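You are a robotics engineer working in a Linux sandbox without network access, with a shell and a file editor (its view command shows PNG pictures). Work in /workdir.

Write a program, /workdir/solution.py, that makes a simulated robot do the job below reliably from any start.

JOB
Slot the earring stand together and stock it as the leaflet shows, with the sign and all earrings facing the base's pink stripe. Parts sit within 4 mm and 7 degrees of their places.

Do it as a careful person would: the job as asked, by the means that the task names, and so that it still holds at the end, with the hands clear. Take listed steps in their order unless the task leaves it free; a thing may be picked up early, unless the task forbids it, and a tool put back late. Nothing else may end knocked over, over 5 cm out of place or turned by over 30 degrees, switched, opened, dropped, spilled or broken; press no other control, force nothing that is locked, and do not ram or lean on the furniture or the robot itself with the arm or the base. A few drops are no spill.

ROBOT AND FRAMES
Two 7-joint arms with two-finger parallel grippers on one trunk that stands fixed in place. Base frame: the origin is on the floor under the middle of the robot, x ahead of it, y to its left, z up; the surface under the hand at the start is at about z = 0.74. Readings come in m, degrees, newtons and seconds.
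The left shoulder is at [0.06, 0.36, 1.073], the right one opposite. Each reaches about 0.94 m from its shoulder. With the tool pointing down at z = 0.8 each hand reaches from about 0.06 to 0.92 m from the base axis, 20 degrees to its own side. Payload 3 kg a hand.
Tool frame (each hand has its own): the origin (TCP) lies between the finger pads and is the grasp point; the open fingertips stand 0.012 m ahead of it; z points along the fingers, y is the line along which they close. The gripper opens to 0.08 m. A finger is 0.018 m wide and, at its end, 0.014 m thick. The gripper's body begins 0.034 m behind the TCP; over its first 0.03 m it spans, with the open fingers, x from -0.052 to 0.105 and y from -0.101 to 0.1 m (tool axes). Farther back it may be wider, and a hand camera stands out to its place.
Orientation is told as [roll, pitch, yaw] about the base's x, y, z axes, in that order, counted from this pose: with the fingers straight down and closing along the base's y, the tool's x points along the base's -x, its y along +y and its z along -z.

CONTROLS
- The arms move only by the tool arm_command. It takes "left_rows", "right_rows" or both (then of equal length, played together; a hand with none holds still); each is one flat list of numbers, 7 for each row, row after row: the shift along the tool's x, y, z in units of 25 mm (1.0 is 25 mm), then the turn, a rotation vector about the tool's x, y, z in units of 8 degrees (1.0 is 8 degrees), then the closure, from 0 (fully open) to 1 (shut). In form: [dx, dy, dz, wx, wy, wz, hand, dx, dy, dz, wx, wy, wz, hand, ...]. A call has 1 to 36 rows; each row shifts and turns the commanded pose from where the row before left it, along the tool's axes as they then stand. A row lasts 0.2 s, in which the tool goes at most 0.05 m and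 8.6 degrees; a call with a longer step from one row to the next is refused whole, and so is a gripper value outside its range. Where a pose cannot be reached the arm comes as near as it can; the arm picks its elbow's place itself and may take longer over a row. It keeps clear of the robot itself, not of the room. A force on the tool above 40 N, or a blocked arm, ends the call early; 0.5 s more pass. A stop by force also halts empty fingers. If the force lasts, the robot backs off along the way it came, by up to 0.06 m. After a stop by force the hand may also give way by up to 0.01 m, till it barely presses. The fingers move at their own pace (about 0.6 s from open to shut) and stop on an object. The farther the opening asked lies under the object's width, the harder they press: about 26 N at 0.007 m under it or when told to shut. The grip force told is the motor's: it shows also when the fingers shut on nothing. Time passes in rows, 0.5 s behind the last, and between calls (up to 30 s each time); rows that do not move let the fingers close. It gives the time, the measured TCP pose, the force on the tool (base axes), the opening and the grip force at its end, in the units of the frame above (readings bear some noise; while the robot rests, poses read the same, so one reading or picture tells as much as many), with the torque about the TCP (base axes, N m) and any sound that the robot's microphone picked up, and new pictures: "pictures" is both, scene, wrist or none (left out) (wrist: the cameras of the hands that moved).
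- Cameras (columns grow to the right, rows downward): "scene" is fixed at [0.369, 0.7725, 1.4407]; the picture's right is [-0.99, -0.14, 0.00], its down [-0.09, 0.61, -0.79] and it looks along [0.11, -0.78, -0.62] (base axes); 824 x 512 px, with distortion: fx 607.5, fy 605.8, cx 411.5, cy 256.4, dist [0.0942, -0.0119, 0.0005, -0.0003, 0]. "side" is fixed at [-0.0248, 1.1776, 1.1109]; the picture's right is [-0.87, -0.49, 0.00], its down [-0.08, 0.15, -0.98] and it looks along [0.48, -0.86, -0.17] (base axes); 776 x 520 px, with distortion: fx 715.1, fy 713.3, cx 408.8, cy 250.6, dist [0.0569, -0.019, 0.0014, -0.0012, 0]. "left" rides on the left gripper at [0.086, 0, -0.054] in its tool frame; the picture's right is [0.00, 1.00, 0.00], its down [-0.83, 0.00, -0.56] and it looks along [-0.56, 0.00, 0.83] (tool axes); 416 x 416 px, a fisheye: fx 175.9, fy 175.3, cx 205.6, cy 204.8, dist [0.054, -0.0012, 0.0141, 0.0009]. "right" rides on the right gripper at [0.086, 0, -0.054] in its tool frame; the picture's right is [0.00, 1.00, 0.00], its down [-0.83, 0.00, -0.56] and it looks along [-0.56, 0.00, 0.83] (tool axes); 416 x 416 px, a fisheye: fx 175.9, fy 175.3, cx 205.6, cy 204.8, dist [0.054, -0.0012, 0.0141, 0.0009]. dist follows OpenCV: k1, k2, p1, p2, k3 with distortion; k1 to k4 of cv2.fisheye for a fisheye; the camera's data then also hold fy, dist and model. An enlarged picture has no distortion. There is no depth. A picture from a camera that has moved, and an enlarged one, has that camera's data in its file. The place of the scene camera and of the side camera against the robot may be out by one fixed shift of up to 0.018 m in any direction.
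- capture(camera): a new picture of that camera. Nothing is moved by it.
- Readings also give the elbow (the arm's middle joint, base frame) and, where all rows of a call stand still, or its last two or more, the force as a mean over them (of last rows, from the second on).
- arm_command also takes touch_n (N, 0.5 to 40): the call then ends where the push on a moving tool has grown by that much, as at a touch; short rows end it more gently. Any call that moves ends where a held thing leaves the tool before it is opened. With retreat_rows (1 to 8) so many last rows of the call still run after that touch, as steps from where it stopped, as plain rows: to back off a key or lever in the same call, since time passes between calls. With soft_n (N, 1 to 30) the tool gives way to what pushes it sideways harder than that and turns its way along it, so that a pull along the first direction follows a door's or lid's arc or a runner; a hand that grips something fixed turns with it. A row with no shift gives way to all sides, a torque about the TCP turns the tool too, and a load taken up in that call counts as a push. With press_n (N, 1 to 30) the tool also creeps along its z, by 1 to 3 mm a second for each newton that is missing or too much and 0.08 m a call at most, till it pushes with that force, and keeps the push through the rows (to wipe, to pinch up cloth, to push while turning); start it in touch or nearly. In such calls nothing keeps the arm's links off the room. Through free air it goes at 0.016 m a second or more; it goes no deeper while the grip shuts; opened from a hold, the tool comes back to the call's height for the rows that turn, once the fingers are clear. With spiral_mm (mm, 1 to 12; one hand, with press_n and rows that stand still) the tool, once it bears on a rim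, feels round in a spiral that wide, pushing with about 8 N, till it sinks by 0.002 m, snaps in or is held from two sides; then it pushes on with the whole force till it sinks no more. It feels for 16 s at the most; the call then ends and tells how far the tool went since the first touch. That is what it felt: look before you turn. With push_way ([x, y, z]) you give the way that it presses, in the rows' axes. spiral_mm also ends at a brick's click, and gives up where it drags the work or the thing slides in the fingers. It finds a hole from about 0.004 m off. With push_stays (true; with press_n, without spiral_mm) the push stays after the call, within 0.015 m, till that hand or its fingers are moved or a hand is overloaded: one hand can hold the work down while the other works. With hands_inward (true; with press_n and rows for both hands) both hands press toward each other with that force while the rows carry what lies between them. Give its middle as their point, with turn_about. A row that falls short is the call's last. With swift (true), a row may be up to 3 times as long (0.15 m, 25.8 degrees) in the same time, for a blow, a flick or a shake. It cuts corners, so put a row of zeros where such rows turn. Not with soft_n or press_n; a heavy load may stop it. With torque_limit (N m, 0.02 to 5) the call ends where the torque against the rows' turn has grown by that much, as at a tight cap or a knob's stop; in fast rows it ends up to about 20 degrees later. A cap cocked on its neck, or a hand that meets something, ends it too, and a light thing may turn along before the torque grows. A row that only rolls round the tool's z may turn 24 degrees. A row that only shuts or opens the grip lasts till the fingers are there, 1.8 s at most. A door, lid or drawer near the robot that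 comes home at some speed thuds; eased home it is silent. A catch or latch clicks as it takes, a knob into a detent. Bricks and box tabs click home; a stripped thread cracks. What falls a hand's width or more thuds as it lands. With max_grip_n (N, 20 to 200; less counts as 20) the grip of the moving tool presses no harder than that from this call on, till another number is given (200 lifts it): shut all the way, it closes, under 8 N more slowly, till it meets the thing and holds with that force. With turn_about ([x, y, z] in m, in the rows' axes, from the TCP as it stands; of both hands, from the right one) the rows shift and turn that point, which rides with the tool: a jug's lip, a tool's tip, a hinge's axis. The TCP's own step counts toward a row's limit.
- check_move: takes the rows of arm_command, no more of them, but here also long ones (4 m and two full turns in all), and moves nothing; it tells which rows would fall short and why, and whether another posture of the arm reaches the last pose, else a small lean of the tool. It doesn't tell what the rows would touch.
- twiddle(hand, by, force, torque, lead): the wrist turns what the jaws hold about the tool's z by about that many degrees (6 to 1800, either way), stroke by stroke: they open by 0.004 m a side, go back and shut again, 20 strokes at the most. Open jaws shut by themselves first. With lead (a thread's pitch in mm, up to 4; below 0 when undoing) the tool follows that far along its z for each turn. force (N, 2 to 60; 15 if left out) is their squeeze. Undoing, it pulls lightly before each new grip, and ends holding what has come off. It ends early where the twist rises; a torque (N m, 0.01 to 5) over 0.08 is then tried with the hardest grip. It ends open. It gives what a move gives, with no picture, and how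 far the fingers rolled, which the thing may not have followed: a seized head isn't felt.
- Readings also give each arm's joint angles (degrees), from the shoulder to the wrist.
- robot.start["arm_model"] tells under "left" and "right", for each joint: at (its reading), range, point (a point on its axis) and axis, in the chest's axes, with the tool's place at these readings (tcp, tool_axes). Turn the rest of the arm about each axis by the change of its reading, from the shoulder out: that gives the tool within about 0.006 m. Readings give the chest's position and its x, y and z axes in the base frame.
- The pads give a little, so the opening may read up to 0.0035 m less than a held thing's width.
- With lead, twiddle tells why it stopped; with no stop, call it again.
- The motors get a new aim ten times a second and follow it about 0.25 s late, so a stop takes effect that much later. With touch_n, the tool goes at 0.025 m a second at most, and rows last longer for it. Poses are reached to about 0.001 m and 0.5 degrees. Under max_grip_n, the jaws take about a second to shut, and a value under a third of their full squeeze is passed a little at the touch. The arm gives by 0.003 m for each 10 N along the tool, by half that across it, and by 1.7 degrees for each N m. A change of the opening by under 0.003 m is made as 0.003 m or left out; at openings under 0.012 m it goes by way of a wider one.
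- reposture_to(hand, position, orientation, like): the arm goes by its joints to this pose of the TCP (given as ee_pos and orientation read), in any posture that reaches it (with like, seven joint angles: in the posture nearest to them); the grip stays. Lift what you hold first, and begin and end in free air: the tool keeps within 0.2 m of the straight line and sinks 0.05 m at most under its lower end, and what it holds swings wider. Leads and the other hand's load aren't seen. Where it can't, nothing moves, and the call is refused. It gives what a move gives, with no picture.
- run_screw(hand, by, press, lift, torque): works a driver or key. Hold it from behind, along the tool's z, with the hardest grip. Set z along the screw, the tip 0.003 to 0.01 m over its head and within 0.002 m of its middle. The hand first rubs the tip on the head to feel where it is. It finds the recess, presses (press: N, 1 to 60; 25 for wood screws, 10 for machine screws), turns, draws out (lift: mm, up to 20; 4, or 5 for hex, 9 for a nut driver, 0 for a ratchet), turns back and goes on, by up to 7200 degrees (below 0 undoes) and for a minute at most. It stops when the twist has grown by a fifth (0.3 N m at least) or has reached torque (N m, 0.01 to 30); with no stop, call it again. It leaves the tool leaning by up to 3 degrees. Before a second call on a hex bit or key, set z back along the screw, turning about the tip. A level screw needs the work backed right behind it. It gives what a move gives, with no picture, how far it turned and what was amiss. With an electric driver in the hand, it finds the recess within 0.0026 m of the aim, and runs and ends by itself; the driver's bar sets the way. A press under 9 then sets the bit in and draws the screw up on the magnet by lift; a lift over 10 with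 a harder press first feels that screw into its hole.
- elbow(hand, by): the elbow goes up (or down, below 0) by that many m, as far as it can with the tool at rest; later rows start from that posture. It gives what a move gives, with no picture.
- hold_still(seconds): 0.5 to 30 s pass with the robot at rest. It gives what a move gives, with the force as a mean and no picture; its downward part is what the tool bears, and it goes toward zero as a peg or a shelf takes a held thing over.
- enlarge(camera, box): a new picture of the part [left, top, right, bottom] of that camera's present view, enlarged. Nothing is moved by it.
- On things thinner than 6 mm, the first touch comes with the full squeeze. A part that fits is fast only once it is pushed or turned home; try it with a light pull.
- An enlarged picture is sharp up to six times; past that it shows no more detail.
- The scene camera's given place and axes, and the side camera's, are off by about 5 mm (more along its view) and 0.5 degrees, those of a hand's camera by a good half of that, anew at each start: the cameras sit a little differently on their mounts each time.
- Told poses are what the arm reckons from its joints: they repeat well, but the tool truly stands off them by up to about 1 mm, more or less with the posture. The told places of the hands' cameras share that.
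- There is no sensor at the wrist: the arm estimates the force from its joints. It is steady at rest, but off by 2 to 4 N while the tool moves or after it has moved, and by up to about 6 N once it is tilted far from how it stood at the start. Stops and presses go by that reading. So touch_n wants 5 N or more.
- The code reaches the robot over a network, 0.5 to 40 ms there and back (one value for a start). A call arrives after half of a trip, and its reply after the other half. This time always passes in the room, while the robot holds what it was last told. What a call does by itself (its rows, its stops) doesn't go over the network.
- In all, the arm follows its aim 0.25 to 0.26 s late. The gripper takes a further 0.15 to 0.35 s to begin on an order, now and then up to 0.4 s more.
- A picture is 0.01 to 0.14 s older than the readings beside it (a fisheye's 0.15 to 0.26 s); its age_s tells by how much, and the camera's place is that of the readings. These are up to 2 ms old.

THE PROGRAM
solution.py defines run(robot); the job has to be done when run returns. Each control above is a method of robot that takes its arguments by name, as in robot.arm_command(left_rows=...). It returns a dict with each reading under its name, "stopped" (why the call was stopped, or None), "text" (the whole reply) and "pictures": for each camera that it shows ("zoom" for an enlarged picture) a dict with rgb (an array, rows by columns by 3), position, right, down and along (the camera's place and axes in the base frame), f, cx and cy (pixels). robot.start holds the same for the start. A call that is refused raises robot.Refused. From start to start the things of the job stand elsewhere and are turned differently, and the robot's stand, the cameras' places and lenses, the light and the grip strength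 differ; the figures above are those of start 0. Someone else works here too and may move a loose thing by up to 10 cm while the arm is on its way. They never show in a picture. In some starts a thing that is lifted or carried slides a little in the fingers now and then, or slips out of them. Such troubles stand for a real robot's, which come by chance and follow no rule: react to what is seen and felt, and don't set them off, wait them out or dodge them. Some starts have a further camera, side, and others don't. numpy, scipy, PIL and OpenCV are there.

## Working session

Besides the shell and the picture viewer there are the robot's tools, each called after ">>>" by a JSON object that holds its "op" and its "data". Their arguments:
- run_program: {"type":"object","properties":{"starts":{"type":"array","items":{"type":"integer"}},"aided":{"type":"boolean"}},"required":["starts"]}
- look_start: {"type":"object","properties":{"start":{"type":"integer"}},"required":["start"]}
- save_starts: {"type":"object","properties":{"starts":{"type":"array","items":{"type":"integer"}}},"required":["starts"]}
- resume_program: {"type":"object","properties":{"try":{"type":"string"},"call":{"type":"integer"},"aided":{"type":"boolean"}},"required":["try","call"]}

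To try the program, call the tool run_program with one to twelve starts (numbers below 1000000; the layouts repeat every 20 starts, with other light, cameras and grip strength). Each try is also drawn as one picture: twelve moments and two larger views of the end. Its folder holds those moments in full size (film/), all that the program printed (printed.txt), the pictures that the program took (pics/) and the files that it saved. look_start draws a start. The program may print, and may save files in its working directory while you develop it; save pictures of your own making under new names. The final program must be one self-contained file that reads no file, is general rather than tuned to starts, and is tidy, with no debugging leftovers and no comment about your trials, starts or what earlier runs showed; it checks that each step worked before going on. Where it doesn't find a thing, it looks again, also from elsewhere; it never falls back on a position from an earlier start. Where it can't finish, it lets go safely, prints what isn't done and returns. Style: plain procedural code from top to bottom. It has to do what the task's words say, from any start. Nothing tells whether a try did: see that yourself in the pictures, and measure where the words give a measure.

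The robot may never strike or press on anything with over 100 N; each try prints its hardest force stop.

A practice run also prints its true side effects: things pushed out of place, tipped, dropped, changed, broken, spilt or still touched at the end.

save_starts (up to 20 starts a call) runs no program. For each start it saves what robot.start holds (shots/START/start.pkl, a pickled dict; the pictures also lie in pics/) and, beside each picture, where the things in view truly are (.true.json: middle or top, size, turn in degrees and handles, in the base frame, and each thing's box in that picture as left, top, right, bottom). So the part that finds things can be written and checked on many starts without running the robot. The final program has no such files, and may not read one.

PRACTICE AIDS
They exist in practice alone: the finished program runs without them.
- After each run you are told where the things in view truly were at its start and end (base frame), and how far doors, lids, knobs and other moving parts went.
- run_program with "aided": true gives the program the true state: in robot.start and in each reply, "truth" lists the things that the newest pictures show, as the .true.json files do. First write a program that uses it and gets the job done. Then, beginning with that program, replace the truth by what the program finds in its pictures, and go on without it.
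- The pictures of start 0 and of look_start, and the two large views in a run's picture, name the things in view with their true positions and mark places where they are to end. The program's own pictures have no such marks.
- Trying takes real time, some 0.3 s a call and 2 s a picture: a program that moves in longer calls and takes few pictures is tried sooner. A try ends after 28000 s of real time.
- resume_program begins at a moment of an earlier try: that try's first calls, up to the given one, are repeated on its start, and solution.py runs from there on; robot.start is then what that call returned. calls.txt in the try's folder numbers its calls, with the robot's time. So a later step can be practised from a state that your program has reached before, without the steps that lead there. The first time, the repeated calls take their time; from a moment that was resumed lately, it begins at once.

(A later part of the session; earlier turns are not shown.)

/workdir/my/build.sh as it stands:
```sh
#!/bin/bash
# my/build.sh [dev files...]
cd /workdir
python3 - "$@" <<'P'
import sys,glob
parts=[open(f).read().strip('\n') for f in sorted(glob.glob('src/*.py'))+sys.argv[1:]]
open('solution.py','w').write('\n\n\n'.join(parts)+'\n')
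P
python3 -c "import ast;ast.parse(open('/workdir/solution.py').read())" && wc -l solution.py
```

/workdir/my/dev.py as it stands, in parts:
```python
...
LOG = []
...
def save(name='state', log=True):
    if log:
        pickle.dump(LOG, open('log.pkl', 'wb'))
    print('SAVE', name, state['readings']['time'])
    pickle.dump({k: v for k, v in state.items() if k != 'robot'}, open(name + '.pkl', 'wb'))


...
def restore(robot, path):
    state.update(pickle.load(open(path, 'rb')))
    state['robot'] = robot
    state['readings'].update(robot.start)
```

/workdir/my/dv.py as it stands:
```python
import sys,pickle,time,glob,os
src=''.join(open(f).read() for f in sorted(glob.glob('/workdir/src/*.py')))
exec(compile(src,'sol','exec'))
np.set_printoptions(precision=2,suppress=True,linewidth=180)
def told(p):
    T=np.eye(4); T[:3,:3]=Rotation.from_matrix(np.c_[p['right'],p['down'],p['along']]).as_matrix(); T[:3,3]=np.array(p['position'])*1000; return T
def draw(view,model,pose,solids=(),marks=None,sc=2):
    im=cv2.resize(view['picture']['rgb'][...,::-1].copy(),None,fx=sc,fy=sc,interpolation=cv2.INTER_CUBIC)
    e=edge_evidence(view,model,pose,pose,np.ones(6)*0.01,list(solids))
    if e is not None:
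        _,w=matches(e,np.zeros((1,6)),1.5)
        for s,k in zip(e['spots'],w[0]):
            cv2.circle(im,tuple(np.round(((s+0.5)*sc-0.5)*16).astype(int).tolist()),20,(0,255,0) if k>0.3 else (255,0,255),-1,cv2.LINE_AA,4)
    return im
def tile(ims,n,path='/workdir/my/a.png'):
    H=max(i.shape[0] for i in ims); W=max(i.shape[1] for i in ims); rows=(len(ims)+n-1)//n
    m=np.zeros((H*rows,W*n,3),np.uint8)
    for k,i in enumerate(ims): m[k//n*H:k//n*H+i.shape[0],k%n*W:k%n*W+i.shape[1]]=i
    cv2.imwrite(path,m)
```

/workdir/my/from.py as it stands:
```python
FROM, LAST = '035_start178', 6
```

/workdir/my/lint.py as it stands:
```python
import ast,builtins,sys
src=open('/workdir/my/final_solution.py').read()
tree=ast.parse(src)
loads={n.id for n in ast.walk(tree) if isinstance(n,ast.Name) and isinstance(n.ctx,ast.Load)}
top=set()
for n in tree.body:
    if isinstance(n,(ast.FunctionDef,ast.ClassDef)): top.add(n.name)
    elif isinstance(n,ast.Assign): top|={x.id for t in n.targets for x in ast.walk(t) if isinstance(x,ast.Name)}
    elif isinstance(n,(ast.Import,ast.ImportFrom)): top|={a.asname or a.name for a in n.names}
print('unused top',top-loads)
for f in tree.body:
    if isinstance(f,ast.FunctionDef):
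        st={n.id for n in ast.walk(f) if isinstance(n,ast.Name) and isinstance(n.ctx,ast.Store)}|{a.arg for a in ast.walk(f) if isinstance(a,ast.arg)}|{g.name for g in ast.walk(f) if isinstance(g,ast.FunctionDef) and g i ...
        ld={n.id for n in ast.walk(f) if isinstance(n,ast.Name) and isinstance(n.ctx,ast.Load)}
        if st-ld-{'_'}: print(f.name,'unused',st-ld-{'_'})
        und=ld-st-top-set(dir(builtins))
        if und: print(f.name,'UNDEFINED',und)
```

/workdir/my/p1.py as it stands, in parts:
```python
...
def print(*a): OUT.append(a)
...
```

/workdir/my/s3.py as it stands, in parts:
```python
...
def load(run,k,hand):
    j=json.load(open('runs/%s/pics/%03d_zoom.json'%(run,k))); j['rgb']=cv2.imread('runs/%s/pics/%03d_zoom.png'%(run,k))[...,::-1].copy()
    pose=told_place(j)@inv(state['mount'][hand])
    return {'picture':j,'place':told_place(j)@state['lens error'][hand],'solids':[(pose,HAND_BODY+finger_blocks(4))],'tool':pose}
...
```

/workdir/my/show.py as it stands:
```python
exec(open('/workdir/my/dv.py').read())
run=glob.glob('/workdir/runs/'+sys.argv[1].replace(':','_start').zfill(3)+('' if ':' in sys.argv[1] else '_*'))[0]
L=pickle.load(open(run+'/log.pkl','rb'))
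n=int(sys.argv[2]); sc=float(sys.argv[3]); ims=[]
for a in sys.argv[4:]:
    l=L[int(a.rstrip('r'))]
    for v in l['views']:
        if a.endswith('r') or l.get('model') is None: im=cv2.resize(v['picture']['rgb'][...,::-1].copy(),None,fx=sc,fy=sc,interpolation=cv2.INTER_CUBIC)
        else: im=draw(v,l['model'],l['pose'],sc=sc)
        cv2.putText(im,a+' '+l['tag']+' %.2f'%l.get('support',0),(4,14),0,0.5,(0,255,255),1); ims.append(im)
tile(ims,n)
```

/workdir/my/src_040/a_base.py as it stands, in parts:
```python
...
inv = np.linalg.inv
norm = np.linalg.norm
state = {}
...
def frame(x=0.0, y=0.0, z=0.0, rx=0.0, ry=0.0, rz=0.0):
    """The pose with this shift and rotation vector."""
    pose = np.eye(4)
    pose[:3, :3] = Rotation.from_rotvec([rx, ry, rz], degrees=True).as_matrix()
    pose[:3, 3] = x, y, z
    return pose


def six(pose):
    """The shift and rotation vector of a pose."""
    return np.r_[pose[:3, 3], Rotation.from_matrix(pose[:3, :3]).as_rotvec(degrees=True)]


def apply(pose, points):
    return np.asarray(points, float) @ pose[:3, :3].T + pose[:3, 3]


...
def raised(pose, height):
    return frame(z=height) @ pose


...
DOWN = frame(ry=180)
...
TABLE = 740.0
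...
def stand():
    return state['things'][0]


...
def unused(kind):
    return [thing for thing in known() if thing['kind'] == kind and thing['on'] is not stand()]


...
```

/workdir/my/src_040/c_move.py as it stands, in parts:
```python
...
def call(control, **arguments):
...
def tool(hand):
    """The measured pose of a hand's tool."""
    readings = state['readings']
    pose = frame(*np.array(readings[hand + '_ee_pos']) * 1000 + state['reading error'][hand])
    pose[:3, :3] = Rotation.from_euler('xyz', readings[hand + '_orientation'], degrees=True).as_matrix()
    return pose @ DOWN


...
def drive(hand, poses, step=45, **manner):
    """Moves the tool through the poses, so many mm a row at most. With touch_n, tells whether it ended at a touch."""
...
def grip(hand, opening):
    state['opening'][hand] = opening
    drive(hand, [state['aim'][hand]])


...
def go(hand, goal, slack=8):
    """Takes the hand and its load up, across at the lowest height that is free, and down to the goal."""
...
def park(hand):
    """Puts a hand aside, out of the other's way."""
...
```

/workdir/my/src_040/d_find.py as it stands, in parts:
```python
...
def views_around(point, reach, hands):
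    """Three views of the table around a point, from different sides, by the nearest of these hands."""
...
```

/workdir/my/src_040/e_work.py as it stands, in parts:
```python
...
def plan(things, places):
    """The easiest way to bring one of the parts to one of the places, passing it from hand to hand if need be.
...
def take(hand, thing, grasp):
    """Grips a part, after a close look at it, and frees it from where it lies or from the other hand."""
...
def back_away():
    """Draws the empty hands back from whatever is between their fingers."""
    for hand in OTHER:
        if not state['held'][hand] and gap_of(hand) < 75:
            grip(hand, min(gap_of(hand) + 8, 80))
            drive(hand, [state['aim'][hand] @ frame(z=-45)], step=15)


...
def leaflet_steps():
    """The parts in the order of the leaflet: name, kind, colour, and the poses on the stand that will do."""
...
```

>>> {"op": "run_program", "data": {"starts": [183,184,187,191,193,195,198,199], "aided": true}}

```text
start 183: the program ran to its end; ended at 671 s after 509 calls; force stops 0; side effects: none; picture: runs/040_start183/film.png
truly, at the start (base frame, m): stand base middle [0.391, -0.006, 0.75], turned 178.0 degrees; stepped side middle [0.441, -0.393, 0.839], turned -82.0 degrees; stepped side middle [0.448, -0.443, 0.839], turned -82.0 degrees; teal display card middle [0.361, -0.241, 0.777], turned -82.0 degrees; purple display card middle [0.369, -0.295, 0.777], turned -82.0 degrees; yellow display card middle [0.376, -0.35, 0.777], turned -82.0 degrees; yellow display card middle [0.411, -0.234, 0.777], turned -82.0 degrees; teal display card middle [0.418, -0.288, 0.777], turned -82.0 degrees; purple display card middle [0.426, -0.343, 0.777], turned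 -82.0 degrees; purple display card middle [0.46, -0.227, 0.777], turned -82.0 degrees; yellow display card middle [0.468, -0.281, 0.777], turned -82.0 degrees; teal display card middle [0.475, -0.336, 0.777], turned -82.0 degrees; card rail middle [0.318, 0.225, 0.761], turned -85.0 degrees; card rail middle [0.373, 0.23, 0.761], turned -85.0 degrees; card rail middle [0.427, 0.236, 0.761], turned -85.0 degrees; header sign middle [0.482, 0.241, 0.77], turned -85.0 degrees
truly, at the end (base frame, m): stand base middle [0.391, -0.006, 0.75], turned 178.0 degrees; stepped side middle [0.475, -0.018, 0.841], turned 178.0 degrees; stepped side middle [0.305, -0.013, 0.841], turned 178.0 degrees; teal display card middle [0.339, -0.001, 0.849], turned 178.0 degrees; purple display card middle [0.337, -0.046, 0.884], turned 178.0 degrees; yellow display card middle [0.339, 0.041, 0.814], turned 178.0 degrees; yellow display card middle [0.443, 0.04, 0.814], turned 178.0 degrees; teal display card middle [0.443, -0.004, 0.849], turned 178.0 degrees; purple display card middle [0.441, -0.049, 0.884], turned 178.0 degrees; purple display card middle [0.389, -0.047, 0.884], turned 178.0 degrees; yellow display card middle [0.391, 0.042, 0.814], turned 178.0 degrees; teal display card middle [0.391, -0.003, 0.849], turned 178.0 degrees; card rail middle [0.392, 0.04, 0.787], turned -2.0 degrees; card rail middle [0.391, -0.005, 0.822], turned -2.0 degrees; card rail middle [0.389, -0.046, 0.857], turned -2.0 degrees; header sign middle [0.388, -0.078, 0.931], turned 178.0 degrees

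start 184: the program ran to its end; ended at 659 s after 497 calls; force stops 0; side effects: none; picture: runs/040_start184/film.png
truly, at the start (base frame, m): stand base middle [0.59, -0.049, 0.75], turned 168.0 degrees; stepped side middle [0.639, -0.387, 0.839], turned -90.0 degrees; stepped side middle [0.639, -0.437, 0.839], turned -90.0 degrees; teal display card middle [0.581, -0.225, 0.777], turned -90.0 degrees; purple display card middle [0.581, -0.28, 0.777], turned -90.0 degrees; yellow display card middle [0.581, -0.335, 0.777], turned -90.0 degrees; yellow display card middle [0.631, -0.225, 0.777], turned -90.0 degrees; teal display card middle [0.631, -0.28, 0.777], turned -90.0 degrees; purple display card middle [0.631, -0.335, 0.777], turned -90.0 degrees; purple display card middle [0.681, -0.225, 0.777], turned -90.0 degrees; yellow display card middle [0.681, -0.28, 0.777], turned -90.0 degrees; teal display card middle [0.681, -0.335, 0.777], turned -90.0 degrees; card rail middle [0.523, 0.229, 0.761], turned -97.0 degrees; card rail middle [0.576, 0.189, 0.761], turned 79.0 degrees; card rail middle [0.632, 0.216, 0.761], turned -97.0 degrees; header sign middle [0.687, 0.209, 0.77], turned -97.0 degrees
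truly, at the end (base frame, m): stand base middle [0.59, -0.049, 0.75], turned 168.0 degrees; stepped side middle [0.672, -0.075, 0.841], turned 169.0 degrees; stepped side middle [0.505, -0.041, 0.841], turned 168.0 degrees; teal display card middle [0.59, -0.045, 0.849], turned 168.0 degrees; purple display card middle [0.582, -0.09, 0.884], turned 168.0 degrees; yellow display card middle [0.6, -0.002, 0.814], turned 168.0 degrees; yellow display card middle [0.651, -0.013, 0.814], turned 168.0 degrees; teal display card middle [0.641, -0.055, 0.849], turned 168.0 degrees; purple display card middle [0.633, -0.101, 0.884], turned 168.0 degrees; purple display card middle [0.531, -0.079, 0.884], turned 168.0 degrees; yellow display card middle [0.549, 0.006, 0.814], turned 168.0 degrees; teal display card middle [0.54, -0.035, 0.849], turned 168.0 degrees; card rail middle [0.582, -0.089, 0.857], turned -12.0 degrees; card rail middle [0.6, -0.004, 0.787], turned -12.0 degrees; card rail middle [0.59, -0.047, 0.822], turned 168.0 degrees; header sign middle [0.576, -0.12, 0.931], turned 168.0 degrees

start 187: the program ran to its end; ended at 639 s after 504 calls; force stops 0; side effects: none; picture: runs/040_start187/film.png
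truly, at the start (base frame, m): stand base middle [0.415, 0.006, 0.75], turned -92.0 degrees; stepped side middle [0.439, -0.337, 0.839], turned -90.0 degrees; stepped side middle [0.439, -0.387, 0.839], turned -90.0 degrees; teal display card middle [0.381, -0.175, 0.777], turned -90.0 degrees; purple display card middle [0.381, -0.23, 0.777], turned -90.0 degrees; yellow display card middle [0.381, -0.285, 0.777], turned -90.0 degrees; yellow display card middle [0.431, -0.175, 0.777], turned -90.0 degrees; teal display card middle [0.431, -0.23, 0.777], turned -90.0 degrees; purple display card middle [0.431, -0.285, 0.777], turned -90.0 degrees; purple display card middle [0.481, -0.175, 0.777], turned -90.0 degrees; yellow display card middle [0.481, -0.23, 0.777], turned -90.0 degrees; teal display card middle [0.481, -0.285, 0.777], turned -90.0 degrees; card rail middle [0.313, 0.245, 0.757], turned 88.0 degrees; card rail middle [0.406, 0.291, 0.761], turned -85.0 degrees; card rail middle [0.461, 0.296, 0.761], turned -85.0 degrees; header sign middle [0.515, 0.301, 0.77], turned -85.0 degrees
truly, at the end (base frame, m): stand base middle [0.415, 0.006, 0.75], turned -92.0 degrees; stepped side middle [0.427, 0.091, 0.841], turned -92.0 degrees; stepped side middle [0.42, -0.079, 0.841], turned -92.0 degrees; teal display card middle [0.409, -0.046, 0.849], turned -92.0 degrees; purple display card middle [0.454, -0.048, 0.884], turned -92.0 degrees; yellow display card middle [0.367, -0.044, 0.814], turned -92.0 degrees; yellow display card middle [0.367, 0.008, 0.814], turned -92.0 degrees; teal display card middle [0.413, 0.058, 0.849], turned -92.0 degrees; purple display card middle [0.459, 0.056, 0.884], turned -92.0 degrees; purple display card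 middle [0.456, 0.005, 0.884], turned -92.0 degrees; yellow display card middle [0.369, 0.06, 0.814], turned -92.0 degrees; teal display card middle [0.414, 0.006, 0.849], turned -92.0 degrees; card rail middle [0.455, 0.005, 0.857], turned -92.0 degrees; card rail middle [0.413, 0.006, 0.822], turned -92.0 degrees; card rail middle [0.369, 0.008, 0.787], turned -92.0 degrees; header sign middle [0.486, 0.003, 0.931], turned -92.0 degrees
TROUBLE the rail is not where it was

start 191: the program ran to its end; ended at 742 s after 589 calls; force stops 0; side effects: none; picture: runs/040_start191/film.png
truly, at the start (base frame, m): stand base middle [0.486, 0.058, 0.75], turned 96.0 degrees; stepped side middle [0.521, -0.286, 0.839], turned -94.0 degrees; stepped side middle [0.517, -0.336, 0.839], turned -94.0 degrees; teal display card middle [0.474, -0.12, 0.777], turned -94.0 degrees; purple display card middle [0.47, -0.175, 0.777], turned -94.0 degrees; yellow display card middle [0.467, -0.23, 0.777], turned -94.0 degrees; yellow display card middle [0.524, -0.124, 0.777], turned -94.0 degrees; teal display card middle [0.52, -0.179, 0.777], turned -94.0 degrees; purple display card middle [0.516, -0.234, 0.777], turned -94.0 degrees; purple display card middle [0.574, -0.127, 0.777], turned -94.0 degrees; yellow display card middle [0.57, -0.182, 0.777], turned -94.0 degrees; teal display card middle [0.566, -0.237, 0.777], turned -94.0 degrees; card rail middle [0.36, 0.376, 0.759], turned 68.0 degrees; card rail middle [0.458, 0.331, 0.761], turned -87.0 degrees; card rail middle [0.501, 0.369, 0.761], turned 89.0 degrees; header sign middle [0.568, 0.336, 0.77], turned -87.0 degrees
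truly, at the end (base frame, m): stand base middle [0.486, 0.058, 0.75], turned 96.0 degrees; stepped side middle [0.468, 0.141, 0.841], turned 96.0 degrees; stepped side middle [0.485, -0.028, 0.841], turned 96.0 degrees; teal display card middle [0.484, 0.11, 0.849], turned 96.0 degrees; purple display card middle [0.45, 0.002, 0.884], turned 96.0 degrees; yellow display card middle [0.533, 0.062, 0.814], turned 96.0 degrees; yellow display card middle [0.526, 0.114, 0.814], turned 96.0 degrees; teal display card middle [0.494, 0.006, 0.849], turned 96.0 degrees; purple display card middle [0.445, 0.053, 0.884], turned 96.0 degrees; purple display card middle [0.439, 0.105, 0.884], turned 96.0 degrees; yellow display card middle [0.539, 0.011, 0.814], turned 96.0 degrees; teal display card middle [0.489, 0.058, 0.849], turned 96.0 degrees; card rail middle [0.532, 0.062, 0.787], turned -84.0 degrees; card rail middle [0.446, 0.054, 0.857], turned -84.0 degrees; card rail middle [0.487, 0.058, 0.822], turned 96.0 degrees; header sign middle [0.414, 0.051, 0.931], turned 96.0 degrees

start 193: the program ran to its end; ended at 1353 s after 965 calls; force stops 0; side effects: none; picture: runs/040_start193/film.png
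truly, at the start (base frame, m): stand base middle [0.514, -0.08, 0.75], turned -4.0 degrees; stepped side middle [0.589, -0.437, 0.839], turned -90.0 degrees; stepped side middle [0.589, -0.487, 0.839], turned -90.0 degrees; teal display card middle [0.531, -0.275, 0.777], turned -90.0 degrees; purple display card middle [0.531, -0.33, 0.777], turned -90.0 degrees; yellow display card middle [0.531, -0.385, 0.777], turned -90.0 degrees; yellow display card middle [0.581, -0.275, 0.777], turned -90.0 degrees; teal display card middle [0.581, -0.33, 0.777], turned -90.0 degrees; purple display card middle [0.581, -0.385, 0.777], turned -90.0 degrees; purple display card middle [0.631, -0.275, 0.777], turned -90.0 degrees; yellow display card middle [0.631, -0.33, 0.777], turned -90.0 degrees; teal display card middle [0.631, -0.385, 0.777], turned -90.0 degrees; card rail middle [0.471, 0.154, 0.759], turned 111.0 degrees; card rail middle [0.553, 0.216, 0.761], turned -79.0 degrees; card rail middle [0.627, 0.208, 0.761], turned -74.0 degrees; header sign middle [0.662, 0.236, 0.77], turned -79.0 degrees
truly, at the end (base frame, m): stand base middle [0.514, -0.08, 0.75], turned -4.0 degrees; stepped side middle [0.43, -0.065, 0.841], turned -4.0 degrees; stepped side middle [0.6, -0.076, 0.841], turned -4.0 degrees; teal display card middle [0.529, -0.275, 0.777], turned -90.0 degrees; purple display card middle [0.517, -0.04, 0.884], turned -4.0 degrees; yellow display card middle [0.531, -0.385, 0.777], turned -90.0 degrees; yellow display card middle [0.581, -0.275, 0.777], turned -90.0 degrees; teal display card middle [0.581, -0.33, 0.777], turned -90.0 degrees; purple display card middle [0.532, -0.255, 0.78], turned -156.0 degrees; purple display card middle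 [0.466, -0.035, 0.884], turned -4.0 degrees; yellow display card middle [0.631, -0.33, 0.777], turned -90.0 degrees; teal display card middle [0.631, -0.385, 0.777], turned -90.0 degrees; card rail middle [0.514, -0.082, 0.822], turned -4.0 degrees; card rail middle [0.511, -0.126, 0.787], turned -4.0 degrees; card rail middle [0.517, -0.04, 0.857], turned -4.0 degrees; header sign middle [0.519, -0.008, 0.931], turned -4.0 degrees
TROUBLE the card slipped out of the fingers
TROUBLE a part was not found
TROUBLE the card cannot be reached
TROUBLE a part was not found
TROUBLE the card cannot be reached
TROUBLE a part was not found
TROUBLE the card cannot be reached
TROUBLE a part was not found
TROUBLE a part was not found
TROUBLE a part was not found
Stopped, because a part was not found. Not done: a purple card, a teal card, a teal card, a teal card, a yellow card, a yellow card, a yellow card.

start 195: the program ran to its end; ended at 643 s after 507 calls; force stops 0; side effects: none; picture: runs/040_start195/film.png
truly, at the start (base frame, m): stand base middle [0.415, 0.079, 0.75], turned 175.0 degrees; stepped side middle [0.489, -0.287, 0.839], turned -90.0 degrees; stepped side middle [0.489, -0.337, 0.839], turned -90.0 degrees; teal display card middle [0.431, -0.125, 0.777], turned -90.0 degrees; purple display card middle [0.431, -0.18, 0.777], turned -90.0 degrees; yellow display card middle [0.431, -0.235, 0.777], turned -90.0 degrees; yellow display card middle [0.481, -0.125, 0.777], turned -90.0 degrees; teal display card middle [0.481, -0.18, 0.777], turned -90.0 degrees; purple display card middle [0.481, -0.235, 0.777], turned -90.0 degrees; purple display card middle [0.531, -0.125, 0.777], turned -90.0 degrees; yellow display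 card middle [0.531, -0.18, 0.777], turned -90.0 degrees; teal display card middle [0.531, -0.235, 0.777], turned -90.0 degrees; card rail middle [0.374, 0.335, 0.761], turned -81.0 degrees; card rail middle [0.422, 0.4, 0.761], turned -87.0 degrees; card rail middle [0.483, 0.352, 0.761], turned -81.0 degrees; header sign middle [0.537, 0.36, 0.77], turned -81.0 degrees
truly, at the end (base frame, m): stand base middle [0.415, 0.079, 0.75], turned 175.0 degrees; stepped side middle [0.499, 0.063, 0.841], turned 175.0 degrees; stepped side middle [0.329, 0.077, 0.841], turned 175.0 degrees; teal display card middle [0.415, 0.083, 0.849], turned 175.0 degrees; purple display card middle [0.412, 0.037, 0.884], turned 175.0 degrees; yellow display card middle [0.366, 0.129, 0.814], turned 175.0 degrees; yellow display card middle [0.418, 0.127, 0.814], turned 175.0 degrees; teal display card middle [0.466, 0.078, 0.849], turned 175.0 degrees; purple display card middle [0.464, 0.033, 0.884], turned 175.0 degrees; purple display card middle [0.359, 0.041, 0.884], turned 175.0 degrees; yellow display card middle [0.47, 0.122, 0.814], turned 175.0 degrees; teal display card middle [0.363, 0.087, 0.849], turned 175.0 degrees; card rail middle [0.415, 0.081, 0.822], turned -5.0 degrees; card rail middle [0.418, 0.125, 0.787], turned 175.0 degrees; card rail middle [0.412, 0.039, 0.857], turned 175.0 degrees; header sign middle [0.409, 0.007, 0.931], turned 175.0 degrees

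start 198: the program ran to its end; ended at 756 s after 594 calls; force stops 0; side effects: none; picture: runs/040_start198/film.png
truly, at the start (base frame, m): stand base middle [0.367, -0.098, 0.75], turned -88.0 degrees; stepped side middle [0.45, -0.438, 0.839], turned -78.0 degrees; stepped side middle [0.46, -0.487, 0.839], turned -78.0 degrees; teal display card middle [0.361, -0.291, 0.777], turned -78.0 degrees; purple display card middle [0.372, -0.345, 0.777], turned -78.0 degrees; yellow display card middle [0.383, -0.398, 0.777], turned -78.0 degrees; yellow display card middle [0.41, -0.281, 0.777], turned -78.0 degrees; teal display card middle [0.421, -0.335, 0.777], turned -78.0 degrees; purple display card middle [0.432, -0.388, 0.777], turned -78.0 degrees; purple display card middle [0.459, -0.271, 0.777], turned -78.0 degrees; yellow display card middle [0.47, -0.325, 0.777], turned -78.0 degrees; teal display card middle [0.48, -0.378, 0.777], turned -78.0 degrees; card rail middle [0.354, 0.202, 0.761], turned -97.0 degrees; card rail middle [0.408, 0.196, 0.761], turned -97.0 degrees; card rail middle [0.463, 0.19, 0.761], turned -97.0 degrees; header sign middle [0.517, 0.184, 0.77], turned -97.0 degrees
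truly, at the end (base frame, m): stand base middle [0.367, -0.098, 0.75], turned -88.0 degrees; stepped side middle [0.373, -0.013, 0.841], turned -88.0 degrees; stepped side middle [0.379, -0.183, 0.841], turned -88.0 degrees; teal display card middle [0.365, -0.151, 0.849], turned -88.0 degrees; purple display card middle [0.41, -0.148, 0.884], turned -88.0 degrees; yellow display card middle [0.323, -0.152, 0.814], turned -88.0 degrees; yellow display card middle [0.318, -0.049, 0.814], turned -88.0 degrees; teal display card middle [0.361, -0.046, 0.849], turned -88.0 degrees; purple display card middle [0.406, -0.044, 0.884], turned -88.0 degrees; purple display card middle [0.408, -0.096, 0.884], turned -88.0 degrees; yellow display card middle [0.32, -0.101, 0.814], turned -88.0 degrees; teal display card middle [0.363, -0.099, 0.849], turned -88.0 degrees; card rail middle [0.321, -0.1, 0.787], turned -88.0 degrees; card rail middle [0.365, -0.098, 0.822], turned -88.0 degrees; card rail middle [0.407, -0.096, 0.857], turned -88.0 degrees; header sign middle [0.439, -0.095, 0.931], turned -88.0 degrees
TROUBLE the rail slipped out of the fingers
TROUBLE the rail slipped out of the fingers
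TROUBLE the sign slipped out of the fingers

start 199: the program ran to its end; ended at 660 s after 496 calls; force stops 0; side effects: none; picture: runs/040_start199/film.png
truly, at the start (base frame, m): stand base middle [0.602, -0.033, 0.75], turned -168.0 degrees; stepped side middle [0.66, -0.39, 0.839], turned -72.0 degrees; stepped side middle [0.676, -0.438, 0.839], turned -72.0 degrees; teal display card middle [0.555, -0.254, 0.777], turned -72.0 degrees; purple display card middle [0.572, -0.306, 0.777], turned -72.0 degrees; yellow display card middle [0.589, -0.359, 0.777], turned -72.0 degrees; yellow display card middle [0.603, -0.239, 0.777], turned -72.0 degrees; teal display card middle [0.62, -0.291, 0.777], turned -72.0 degrees; purple display card middle [0.637, -0.343, 0.777], turned -72.0 degrees; purple display card middle [0.651, -0.223, 0.777], turned -72.0 degrees; yellow display card middle [0.667, -0.276, 0.777], turned -72.0 degrees; teal display card middle [0.684, -0.328, 0.777], turned -72.0 degrees; card rail middle [0.542, 0.253, 0.761], turned -93.0 degrees; card rail middle [0.597, 0.251, 0.761], turned -93.0 degrees; card rail middle [0.671, 0.323, 0.761], turned 90.0 degrees; header sign middle [0.707, 0.246, 0.77], turned -93.0 degrees
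truly, at the end (base frame, m): stand base middle [0.602, -0.033, 0.75], turned -168.0 degrees; stepped side middle [0.687, -0.025, 0.841], turned -168.0 degrees; stepped side middle [0.52, -0.059, 0.841], turned -168.0 degrees; teal display card middle [0.601, -0.029, 0.849], turned -168.0 degrees; purple display card middle [0.61, -0.074, 0.884], turned -168.0 degrees; yellow display card middle [0.593, 0.014, 0.814], turned -168.0 degrees; yellow display card middle [0.643, 0.024, 0.814], turned -168.0 degrees; teal display card middle [0.651, -0.019, 0.849], turned -168.0 degrees; purple display card middle [0.661, -0.064, 0.884], turned -168.0 degrees; purple display card middle [0.559, -0.084, 0.884], turned -168.0 degrees; yellow display card middle [0.542, 0.002, 0.814], turned -168.0 degrees; teal display card middle [0.55, -0.039, 0.849], turned -168.0 degrees; card rail middle [0.61, -0.072, 0.857], turned 12.0 degrees; card rail middle [0.593, 0.012, 0.787], turned -168.0 degrees; card rail middle [0.601, -0.031, 0.822], turned -168.0 degrees; header sign middle [0.617, -0.103, 0.931], turned -168.0 degrees
```

```bash
cd /workdir; grep -n -B3 -A12 "card slipped" runs/040_start193/debug.txt | cut -c1-150; python3 - <<'P'
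import pickle
L=pickle.load(open('runs/040_start193/log.pkl','rb'))
print([(i,l['tag'],round(l['support'],2)) for i,l in enumerate(L) if i>55][:22])
print([t for t in L[-1]['truth'] if 'purple' in t['name']])
P
```

```text
112-  55 take 0.85 [-0.17 -1.51  0.09 -1.9  -0.05  0.02]
113-gap 1.5 [-0.02  0.18  0.12  0.4  -0.3   0.12] [0.9, 3.3, -1.1]
114-STOP right stopped in row 11 (right hand): the held thing left the tool; the commanded pose is now th [ 537.74 -260.33 1001.46    2.33   -5.33  12
115:TROUBLE the card slipped out of the fingers
116-SAVE trouble56 427.9
117-WIDE left [-0.0668, 0.428, 1.366] [ 356.35  229.82 1060.68    0.3    -0.3     0.1 ]
118-  56 recognise 0.79 [514.41 -78.9  759.91  -3.74]
119-  57 refine 0.81 [-0.02 -0.07 -1.33 -0.07  0.02  0.  ]
120-  58 recognise 0.61 [ 582.36 -328.97  758.64  -89.89]
121-  59 refine 0.61 [-0.02  0.41 -0.26 -0.01 -0.13  0.02]
122-  merits [(0.56, 129, 12)] 0
123-  merits [(0.06, 42, -12)] 10
124-  merits [(0.43, 214, -8)] 20
125-  60 hunt card lean 114 0.43 [ 572.33 -364.4   770.52  -96.71]
126-  merits [(0.11, 27, -7)] 0
127-  merits [(0.11, 27, -7)] 10
[(56, 'recognise', 0.79), (57, 'refine', 0.81), (58, 'recognise', 0.61), (59, 'refine', 0.61), (60, 'hunt card lean 114', 0.43), (61, 'hunt card lean 0', 0.11), (62, 'hunt card lean 64', 0.53), (63, 'hunt card lean 118', 0.32), (64, 'recognise', 0.79), (65, 'refine', 0.8), (66, 'recognise', 0.62), (67, 'refine', 0.61), (68, 'hunt card lean 20', 0.35), (69, 'hunt card lean 22', 0.21), (70, 'hunt card lean 80', 0.59), (71, 'hunt card lean 87', 0.64), (72, 'take', 0.91), (73, 'own 0.69', 0.93), (74, 'stand', 0.81), (75, 'rail', 0.76), (76, 'stand', 0.7), (77, 'after', 0.9)]
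[{'name': 'purple display card', 'centre': [0.517, -0.04, 0.884], 'size': [0.044, 0.002, 0.058], 'yaw': -4.0, 'tilt': 0, 'foot_top_z': [0.855, 0.913]}, {'name': 'purple display card', 'centre': [0.532, -0.255, 0.78], 'size': [0.044, 0.002, 0.058], 'yaw': -156.0, 'tilt': 90, 'foot_top_z': [0.758, 0.802]}, {'name': 'purple display card', 'centre': [0.466, -0.035, 0.884], 'size': [0.044, 0.002, 0.058], 'yaw': -4.0, 'tilt': 2, 'foot_top_z': [0.855, 0.913]}]
```

```bash
cd /workdir; python3 my/show.py 040:193 3 1.0 60r 62r
```

```text
(no output)
```

View /workdir/my/a.png

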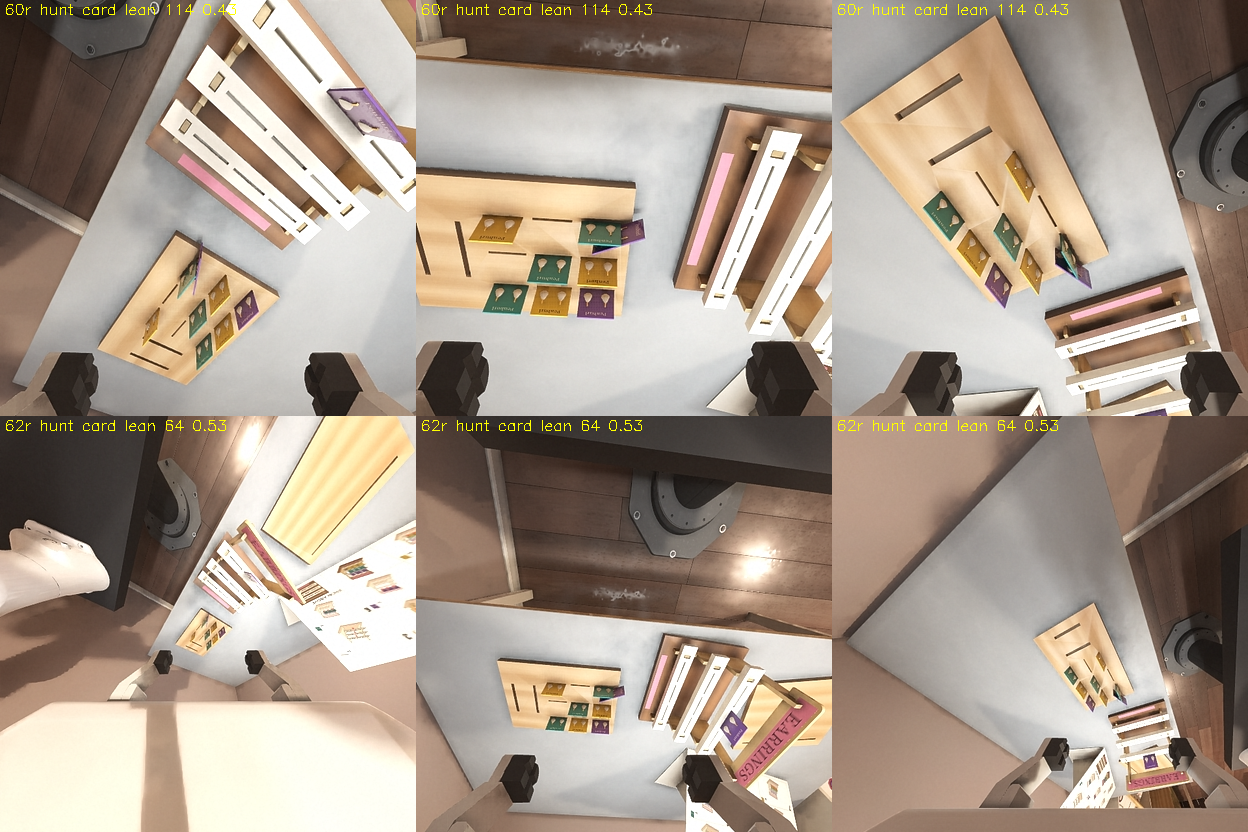

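```bash
cd /workdir; cat my/drop.py; for s in 183 184 187 195 199; do t=$(grep "SAVE state9" runs/040_start$s/debug.txt | cut -d' ' -f3); echo $s $t $(awk -v t=$t '$3=="s" && $2>t-0.15 && $2<t+0.15{print $1,$2,$4}' runs/040_start$s/calls.txt); done
```

```text
plain_call = call
DROPS = {'rows': None, 'plan': {}}


def call(control, **arguments):
    for hand in OTHER:
        rows, thing = arguments.get(hand + '_rows'), state.get('held', {}).get(hand)
        if control == 'arm_command' and rows and thing:
            step = len(parts_on(stand()))
            if step in DROPS['plan']:
                DROPS['rows'] = DROPS['plan'].pop(step)
            if DROPS['rows'] is not None and 'touch_n' not in arguments:
                rows = np.reshape(rows, (-1, 7)).copy()
                if DROPS['rows'] < len(rows):
                    rows = rows[:DROPS['rows'] + 4]
                    rows[DROPS['rows']:, 6] = 0.3
                    plain_call(control, **{hand + '_rows': rows.ravel().tolist()})
                    plain_call(control, **{hand + '_rows': [0, 0, 0, 0, 0, 0, 0.3]})
                    reply = plain_call(control, **{hand + '_rows': [0, 0, 0, 0, 0, 0, 1]})
                    print('INJECT', thing['kind'], step, six(tool(hand) @ DOWN))
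                    DROPS['rows'] = None
                    return {**reply, 'stopped': 'the held thing left the tool'}
                DROPS['rows'] -= len(rows)
    return plain_call(control, **arguments)
183 341.4 257 341.4 hold_still 258 341.5 enlarge
184 336.7 253 336.7 hold_still 254 336.8 enlarge
187 364.9 281 364.9 hold_still 282 364.9 enlarge
195 322.0 252 322.0 hold_still 253 322.0 enlarge
199 334.7 246 334.7 hold_still 247 334.8 enlarge
```

```bash
cd /workdir; cat > my/e11.py <<'P'
import glob


def run(robot):
    for f in sorted(glob.glob('/workdir/runs/%s/state9.pkl' % FROM)):
        r = pickle.load(open(f, 'rb'))['readings']
        if abs(r['time'] - robot.start['time']) < 0.16 and norm(np.subtract(r['left_ee_pos'], robot.start['left_ee_pos'])) < 0.004:
            break
    restore(robot, f)
    rng = np.random.default_rng(int(robot.start['time'] * 10))
    real_drive = drive
    for name, kind, colour, places in leaflet_steps()[6:]:
        try:
            thing, place, first, pose, last = plan([p for p in unused('card') if p['colour'] == colour], places)
            hand = first[0]
            take(hand, thing, first[1])
            legs = []
            globals()['drive'] = lambda hand, poses, **k: legs.extend(poses)
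            try:
                go(hand, raised(stand()['pose'] @ place, 30) @ frame(rx=10) @ inv(thing['hold']), slack=9999)
            finally:
                globals()['drive'] = real_drive
            k = int(len(legs) * rng.uniform(0.25, 0.8))
            rows, aim = [], state['aim'][hand]
            for i, p in enumerate(legs[:k + 3]):
                rows += [*six(inv(aim) @ p) / [25, 25, 25, 8, 8, 8], 1.0 if i < k - 2 else 0.88]
                aim = p
            state['held'][hand] = None
            state['things'] = [t for t in state['things'] if t is not thing]
            call('arm_command', **{hand + '_rows': [float(v) for v in rows[:36 * 7]]})
            state['aim'][hand] = tool(hand)
            grip(hand, 30)
            drive(hand, [raised(tool(hand), 40)])
            print('DROP', k, len(legs), six(tool(hand) @ DOWN))
        except Trouble as trouble:
            print('TROUBLE', trouble)
            back_away()
    park('left')
    views = views_around(np.r_[(stand()['pose'][:2, 3] + state['things'][1]['pose'][:2, 3]) / 2, TABLE], 200, ['right'])
    LOG.append({'tag': 'end', 'views': views, 'truth': state['readings'].get('truth'), 'support': 0})
    save()
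    for t in state['readings']['truth']:
        if 'card' in t['name'] and 'rail' not in t['name']:
            print('END', t['name'][:6], apply(inv(state['things'][1]['pose']), np.array(t['centre']) * 1000).round(), apply(inv(stand()['pose']), np.array(t['centre']) * 1000).round(), t['tilt'], t['foot_top_z'])
P
echo "FROM = '040_*'" > my/from.py; my/build.sh my/dev.py my/e11.py my/from.py
```

```text
1732 solution.py
```

>>> {"op": "resume_program", "data": {"try": "040_start187", "call": 282, "aided": true}}

```text
start 187: the program ran to its end; ended at 509 s after 115 calls; force stops 1, the hardest at 40 N; side effects: none; picture: runs/041_start187/film.png
truly, at the start (base frame, m): stand base middle [0.415, 0.006, 0.75], turned -92.0 degrees; stepped side middle [0.439, -0.337, 0.839], turned -90.0 degrees; stepped side middle [0.439, -0.387, 0.839], turned -90.0 degrees; teal display card middle [0.381, -0.175, 0.777], turned -90.0 degrees; purple display card middle [0.381, -0.23, 0.777], turned -90.0 degrees; yellow display card middle [0.381, -0.285, 0.777], turned -90.0 degrees; yellow display card middle [0.431, -0.175, 0.777], turned -90.0 degrees; teal display card middle [0.431, -0.23, 0.777], turned -90.0 degrees; purple display card middle [0.431, -0.285, 0.777], turned -90.0 degrees; purple display card middle [0.481, -0.175, 0.777], turned -90.0 degrees; yellow display card middle [0.481, -0.23, 0.777], turned -90.0 degrees; teal display card middle [0.481, -0.285, 0.777], turned -90.0 degrees; card rail middle [0.313, 0.245, 0.757], turned 88.0 degrees; card rail middle [0.406, 0.291, 0.761], turned -85.0 degrees; card rail middle [0.461, 0.296, 0.761], turned -85.0 degrees; header sign middle [0.515, 0.301, 0.77], turned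 -85.0 degrees
truly, at the end (base frame, m): stand base middle [0.415, 0.006, 0.75], turned -92.0 degrees; stepped side middle [0.427, 0.091, 0.841], turned -92.0 degrees; stepped side middle [0.42, -0.079, 0.841], turned -92.0 degrees; teal display card middle [0.378, -0.175, 0.777], turned -90.0 degrees; purple display card middle [0.457, -0.126, 0.76], turned -140.0 degrees; yellow display card middle [0.339, -0.187, 0.759], turned -91.0 degrees; yellow display card middle [0.43, -0.175, 0.777], turned -90.0 degrees; teal display card middle [0.427, -0.23, 0.777], turned -90.0 degrees; purple display card middle [0.298, -0.056, 0.752], turned -94.0 degrees; purple display card middle [0.514, -0.172, 0.759], turned -90.0 degrees; yellow display card middle [0.425, -0.146, 0.781], turned 156.0 degrees; teal display card middle [0.455, -0.209, 0.759], turned 180.0 degrees; card rail middle [0.455, 0.004, 0.857], turned -93.0 degrees; card rail middle [0.413, 0.006, 0.822], turned -93.0 degrees; card rail middle [0.369, 0.008, 0.787], turned -93.0 degrees; header sign middle [0.486, 0.003, 0.931], turned -93.0 degrees
TROUBLE the arm was stopped
TROUBLE the card was missed
TROUBLE the card was missed
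```

>>> {"op": "resume_program", "data": {"try": "040_start184", "call": 254, "aided": true}}

```text
start 184: the program ran to its end; ended at 530 s after 136 calls; force stops 0; side effects: stand card20 on the floor; picture: runs/042_start184/film.png
truly, at the start (base frame, m): stand base middle [0.59, -0.049, 0.75], turned 168.0 degrees; stepped side middle [0.639, -0.387, 0.839], turned -90.0 degrees; stepped side middle [0.639, -0.437, 0.839], turned -90.0 degrees; teal display card middle [0.581, -0.225, 0.777], turned -90.0 degrees; purple display card middle [0.581, -0.28, 0.777], turned -90.0 degrees; yellow display card middle [0.581, -0.335, 0.777], turned -90.0 degrees; yellow display card middle [0.631, -0.225, 0.777], turned -90.0 degrees; teal display card middle [0.631, -0.28, 0.777], turned -90.0 degrees; purple display card middle [0.631, -0.335, 0.777], turned -90.0 degrees; purple display card middle [0.681, -0.225, 0.777], turned -90.0 degrees; yellow display card middle [0.681, -0.28, 0.777], turned -90.0 degrees; teal display card middle [0.681, -0.335, 0.777], turned -90.0 degrees; card rail middle [0.523, 0.229, 0.761], turned -97.0 degrees; card rail middle [0.576, 0.189, 0.761], turned 79.0 degrees; card rail middle [0.632, 0.216, 0.761], turned -97.0 degrees; header sign middle [0.687, 0.209, 0.77], turned -97.0 degrees
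truly, at the end (base frame, m): stand base middle [0.59, -0.049, 0.75], turned 168.0 degrees; stepped side middle [0.672, -0.075, 0.841], turned 168.0 degrees; stepped side middle [0.505, -0.041, 0.841], turned 168.0 degrees; teal display card middle [0.559, -0.014, 0.782], turned -66.0 degrees; purple display card middle [0.219, -0.175, 0.001], turned 114.0 degrees; yellow display card middle [0.556, -0.018, 0.822], turned -167.0 degrees; yellow display card middle [0.602, -0.19, 0.762], turned -106.0 degrees; teal display card middle [0.625, -0.161, 0.761], turned -141.0 degrees; purple display card middle [0.604, -0.219, 0.759], turned 0.0 degrees; purple display card middle [0.611, 0.063, 0.753], turned 148.0 degrees; yellow display card middle [0.513, -0.263, 0.752], turned -113.0 degrees; teal display card middle [0.569, 0.063, 0.754], turned 6.0 degrees; card rail middle [0.582, -0.088, 0.857], turned -12.0 degrees; card rail middle [0.6, -0.004, 0.787], turned -12.0 degrees; card rail middle [0.591, -0.047, 0.822], turned 168.0 degrees; header sign middle [0.576, -0.12, 0.931], turned 168.0 degrees
```

```bash
cd /workdir && python3 my/final.py && python3 my/lint.py && cp my/final_solution.py solution.py && wc -l solution.py && grep -n "print(" solution.py && grep -n "open(\|truth\|pickle\|imwrite" solution.py | head; diff -r src my/src_040 | head
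```

```text
1574 lines; 0 over 120; longest 120
unused top {'run'}
1573 solution.py
1568:        print('Stopped, because %s. Not done: %s.' % (trouble, ', '.join(step[0] for step in steps)))
1573:        print('The hands could not be put aside, because %s.' % trouble)
```

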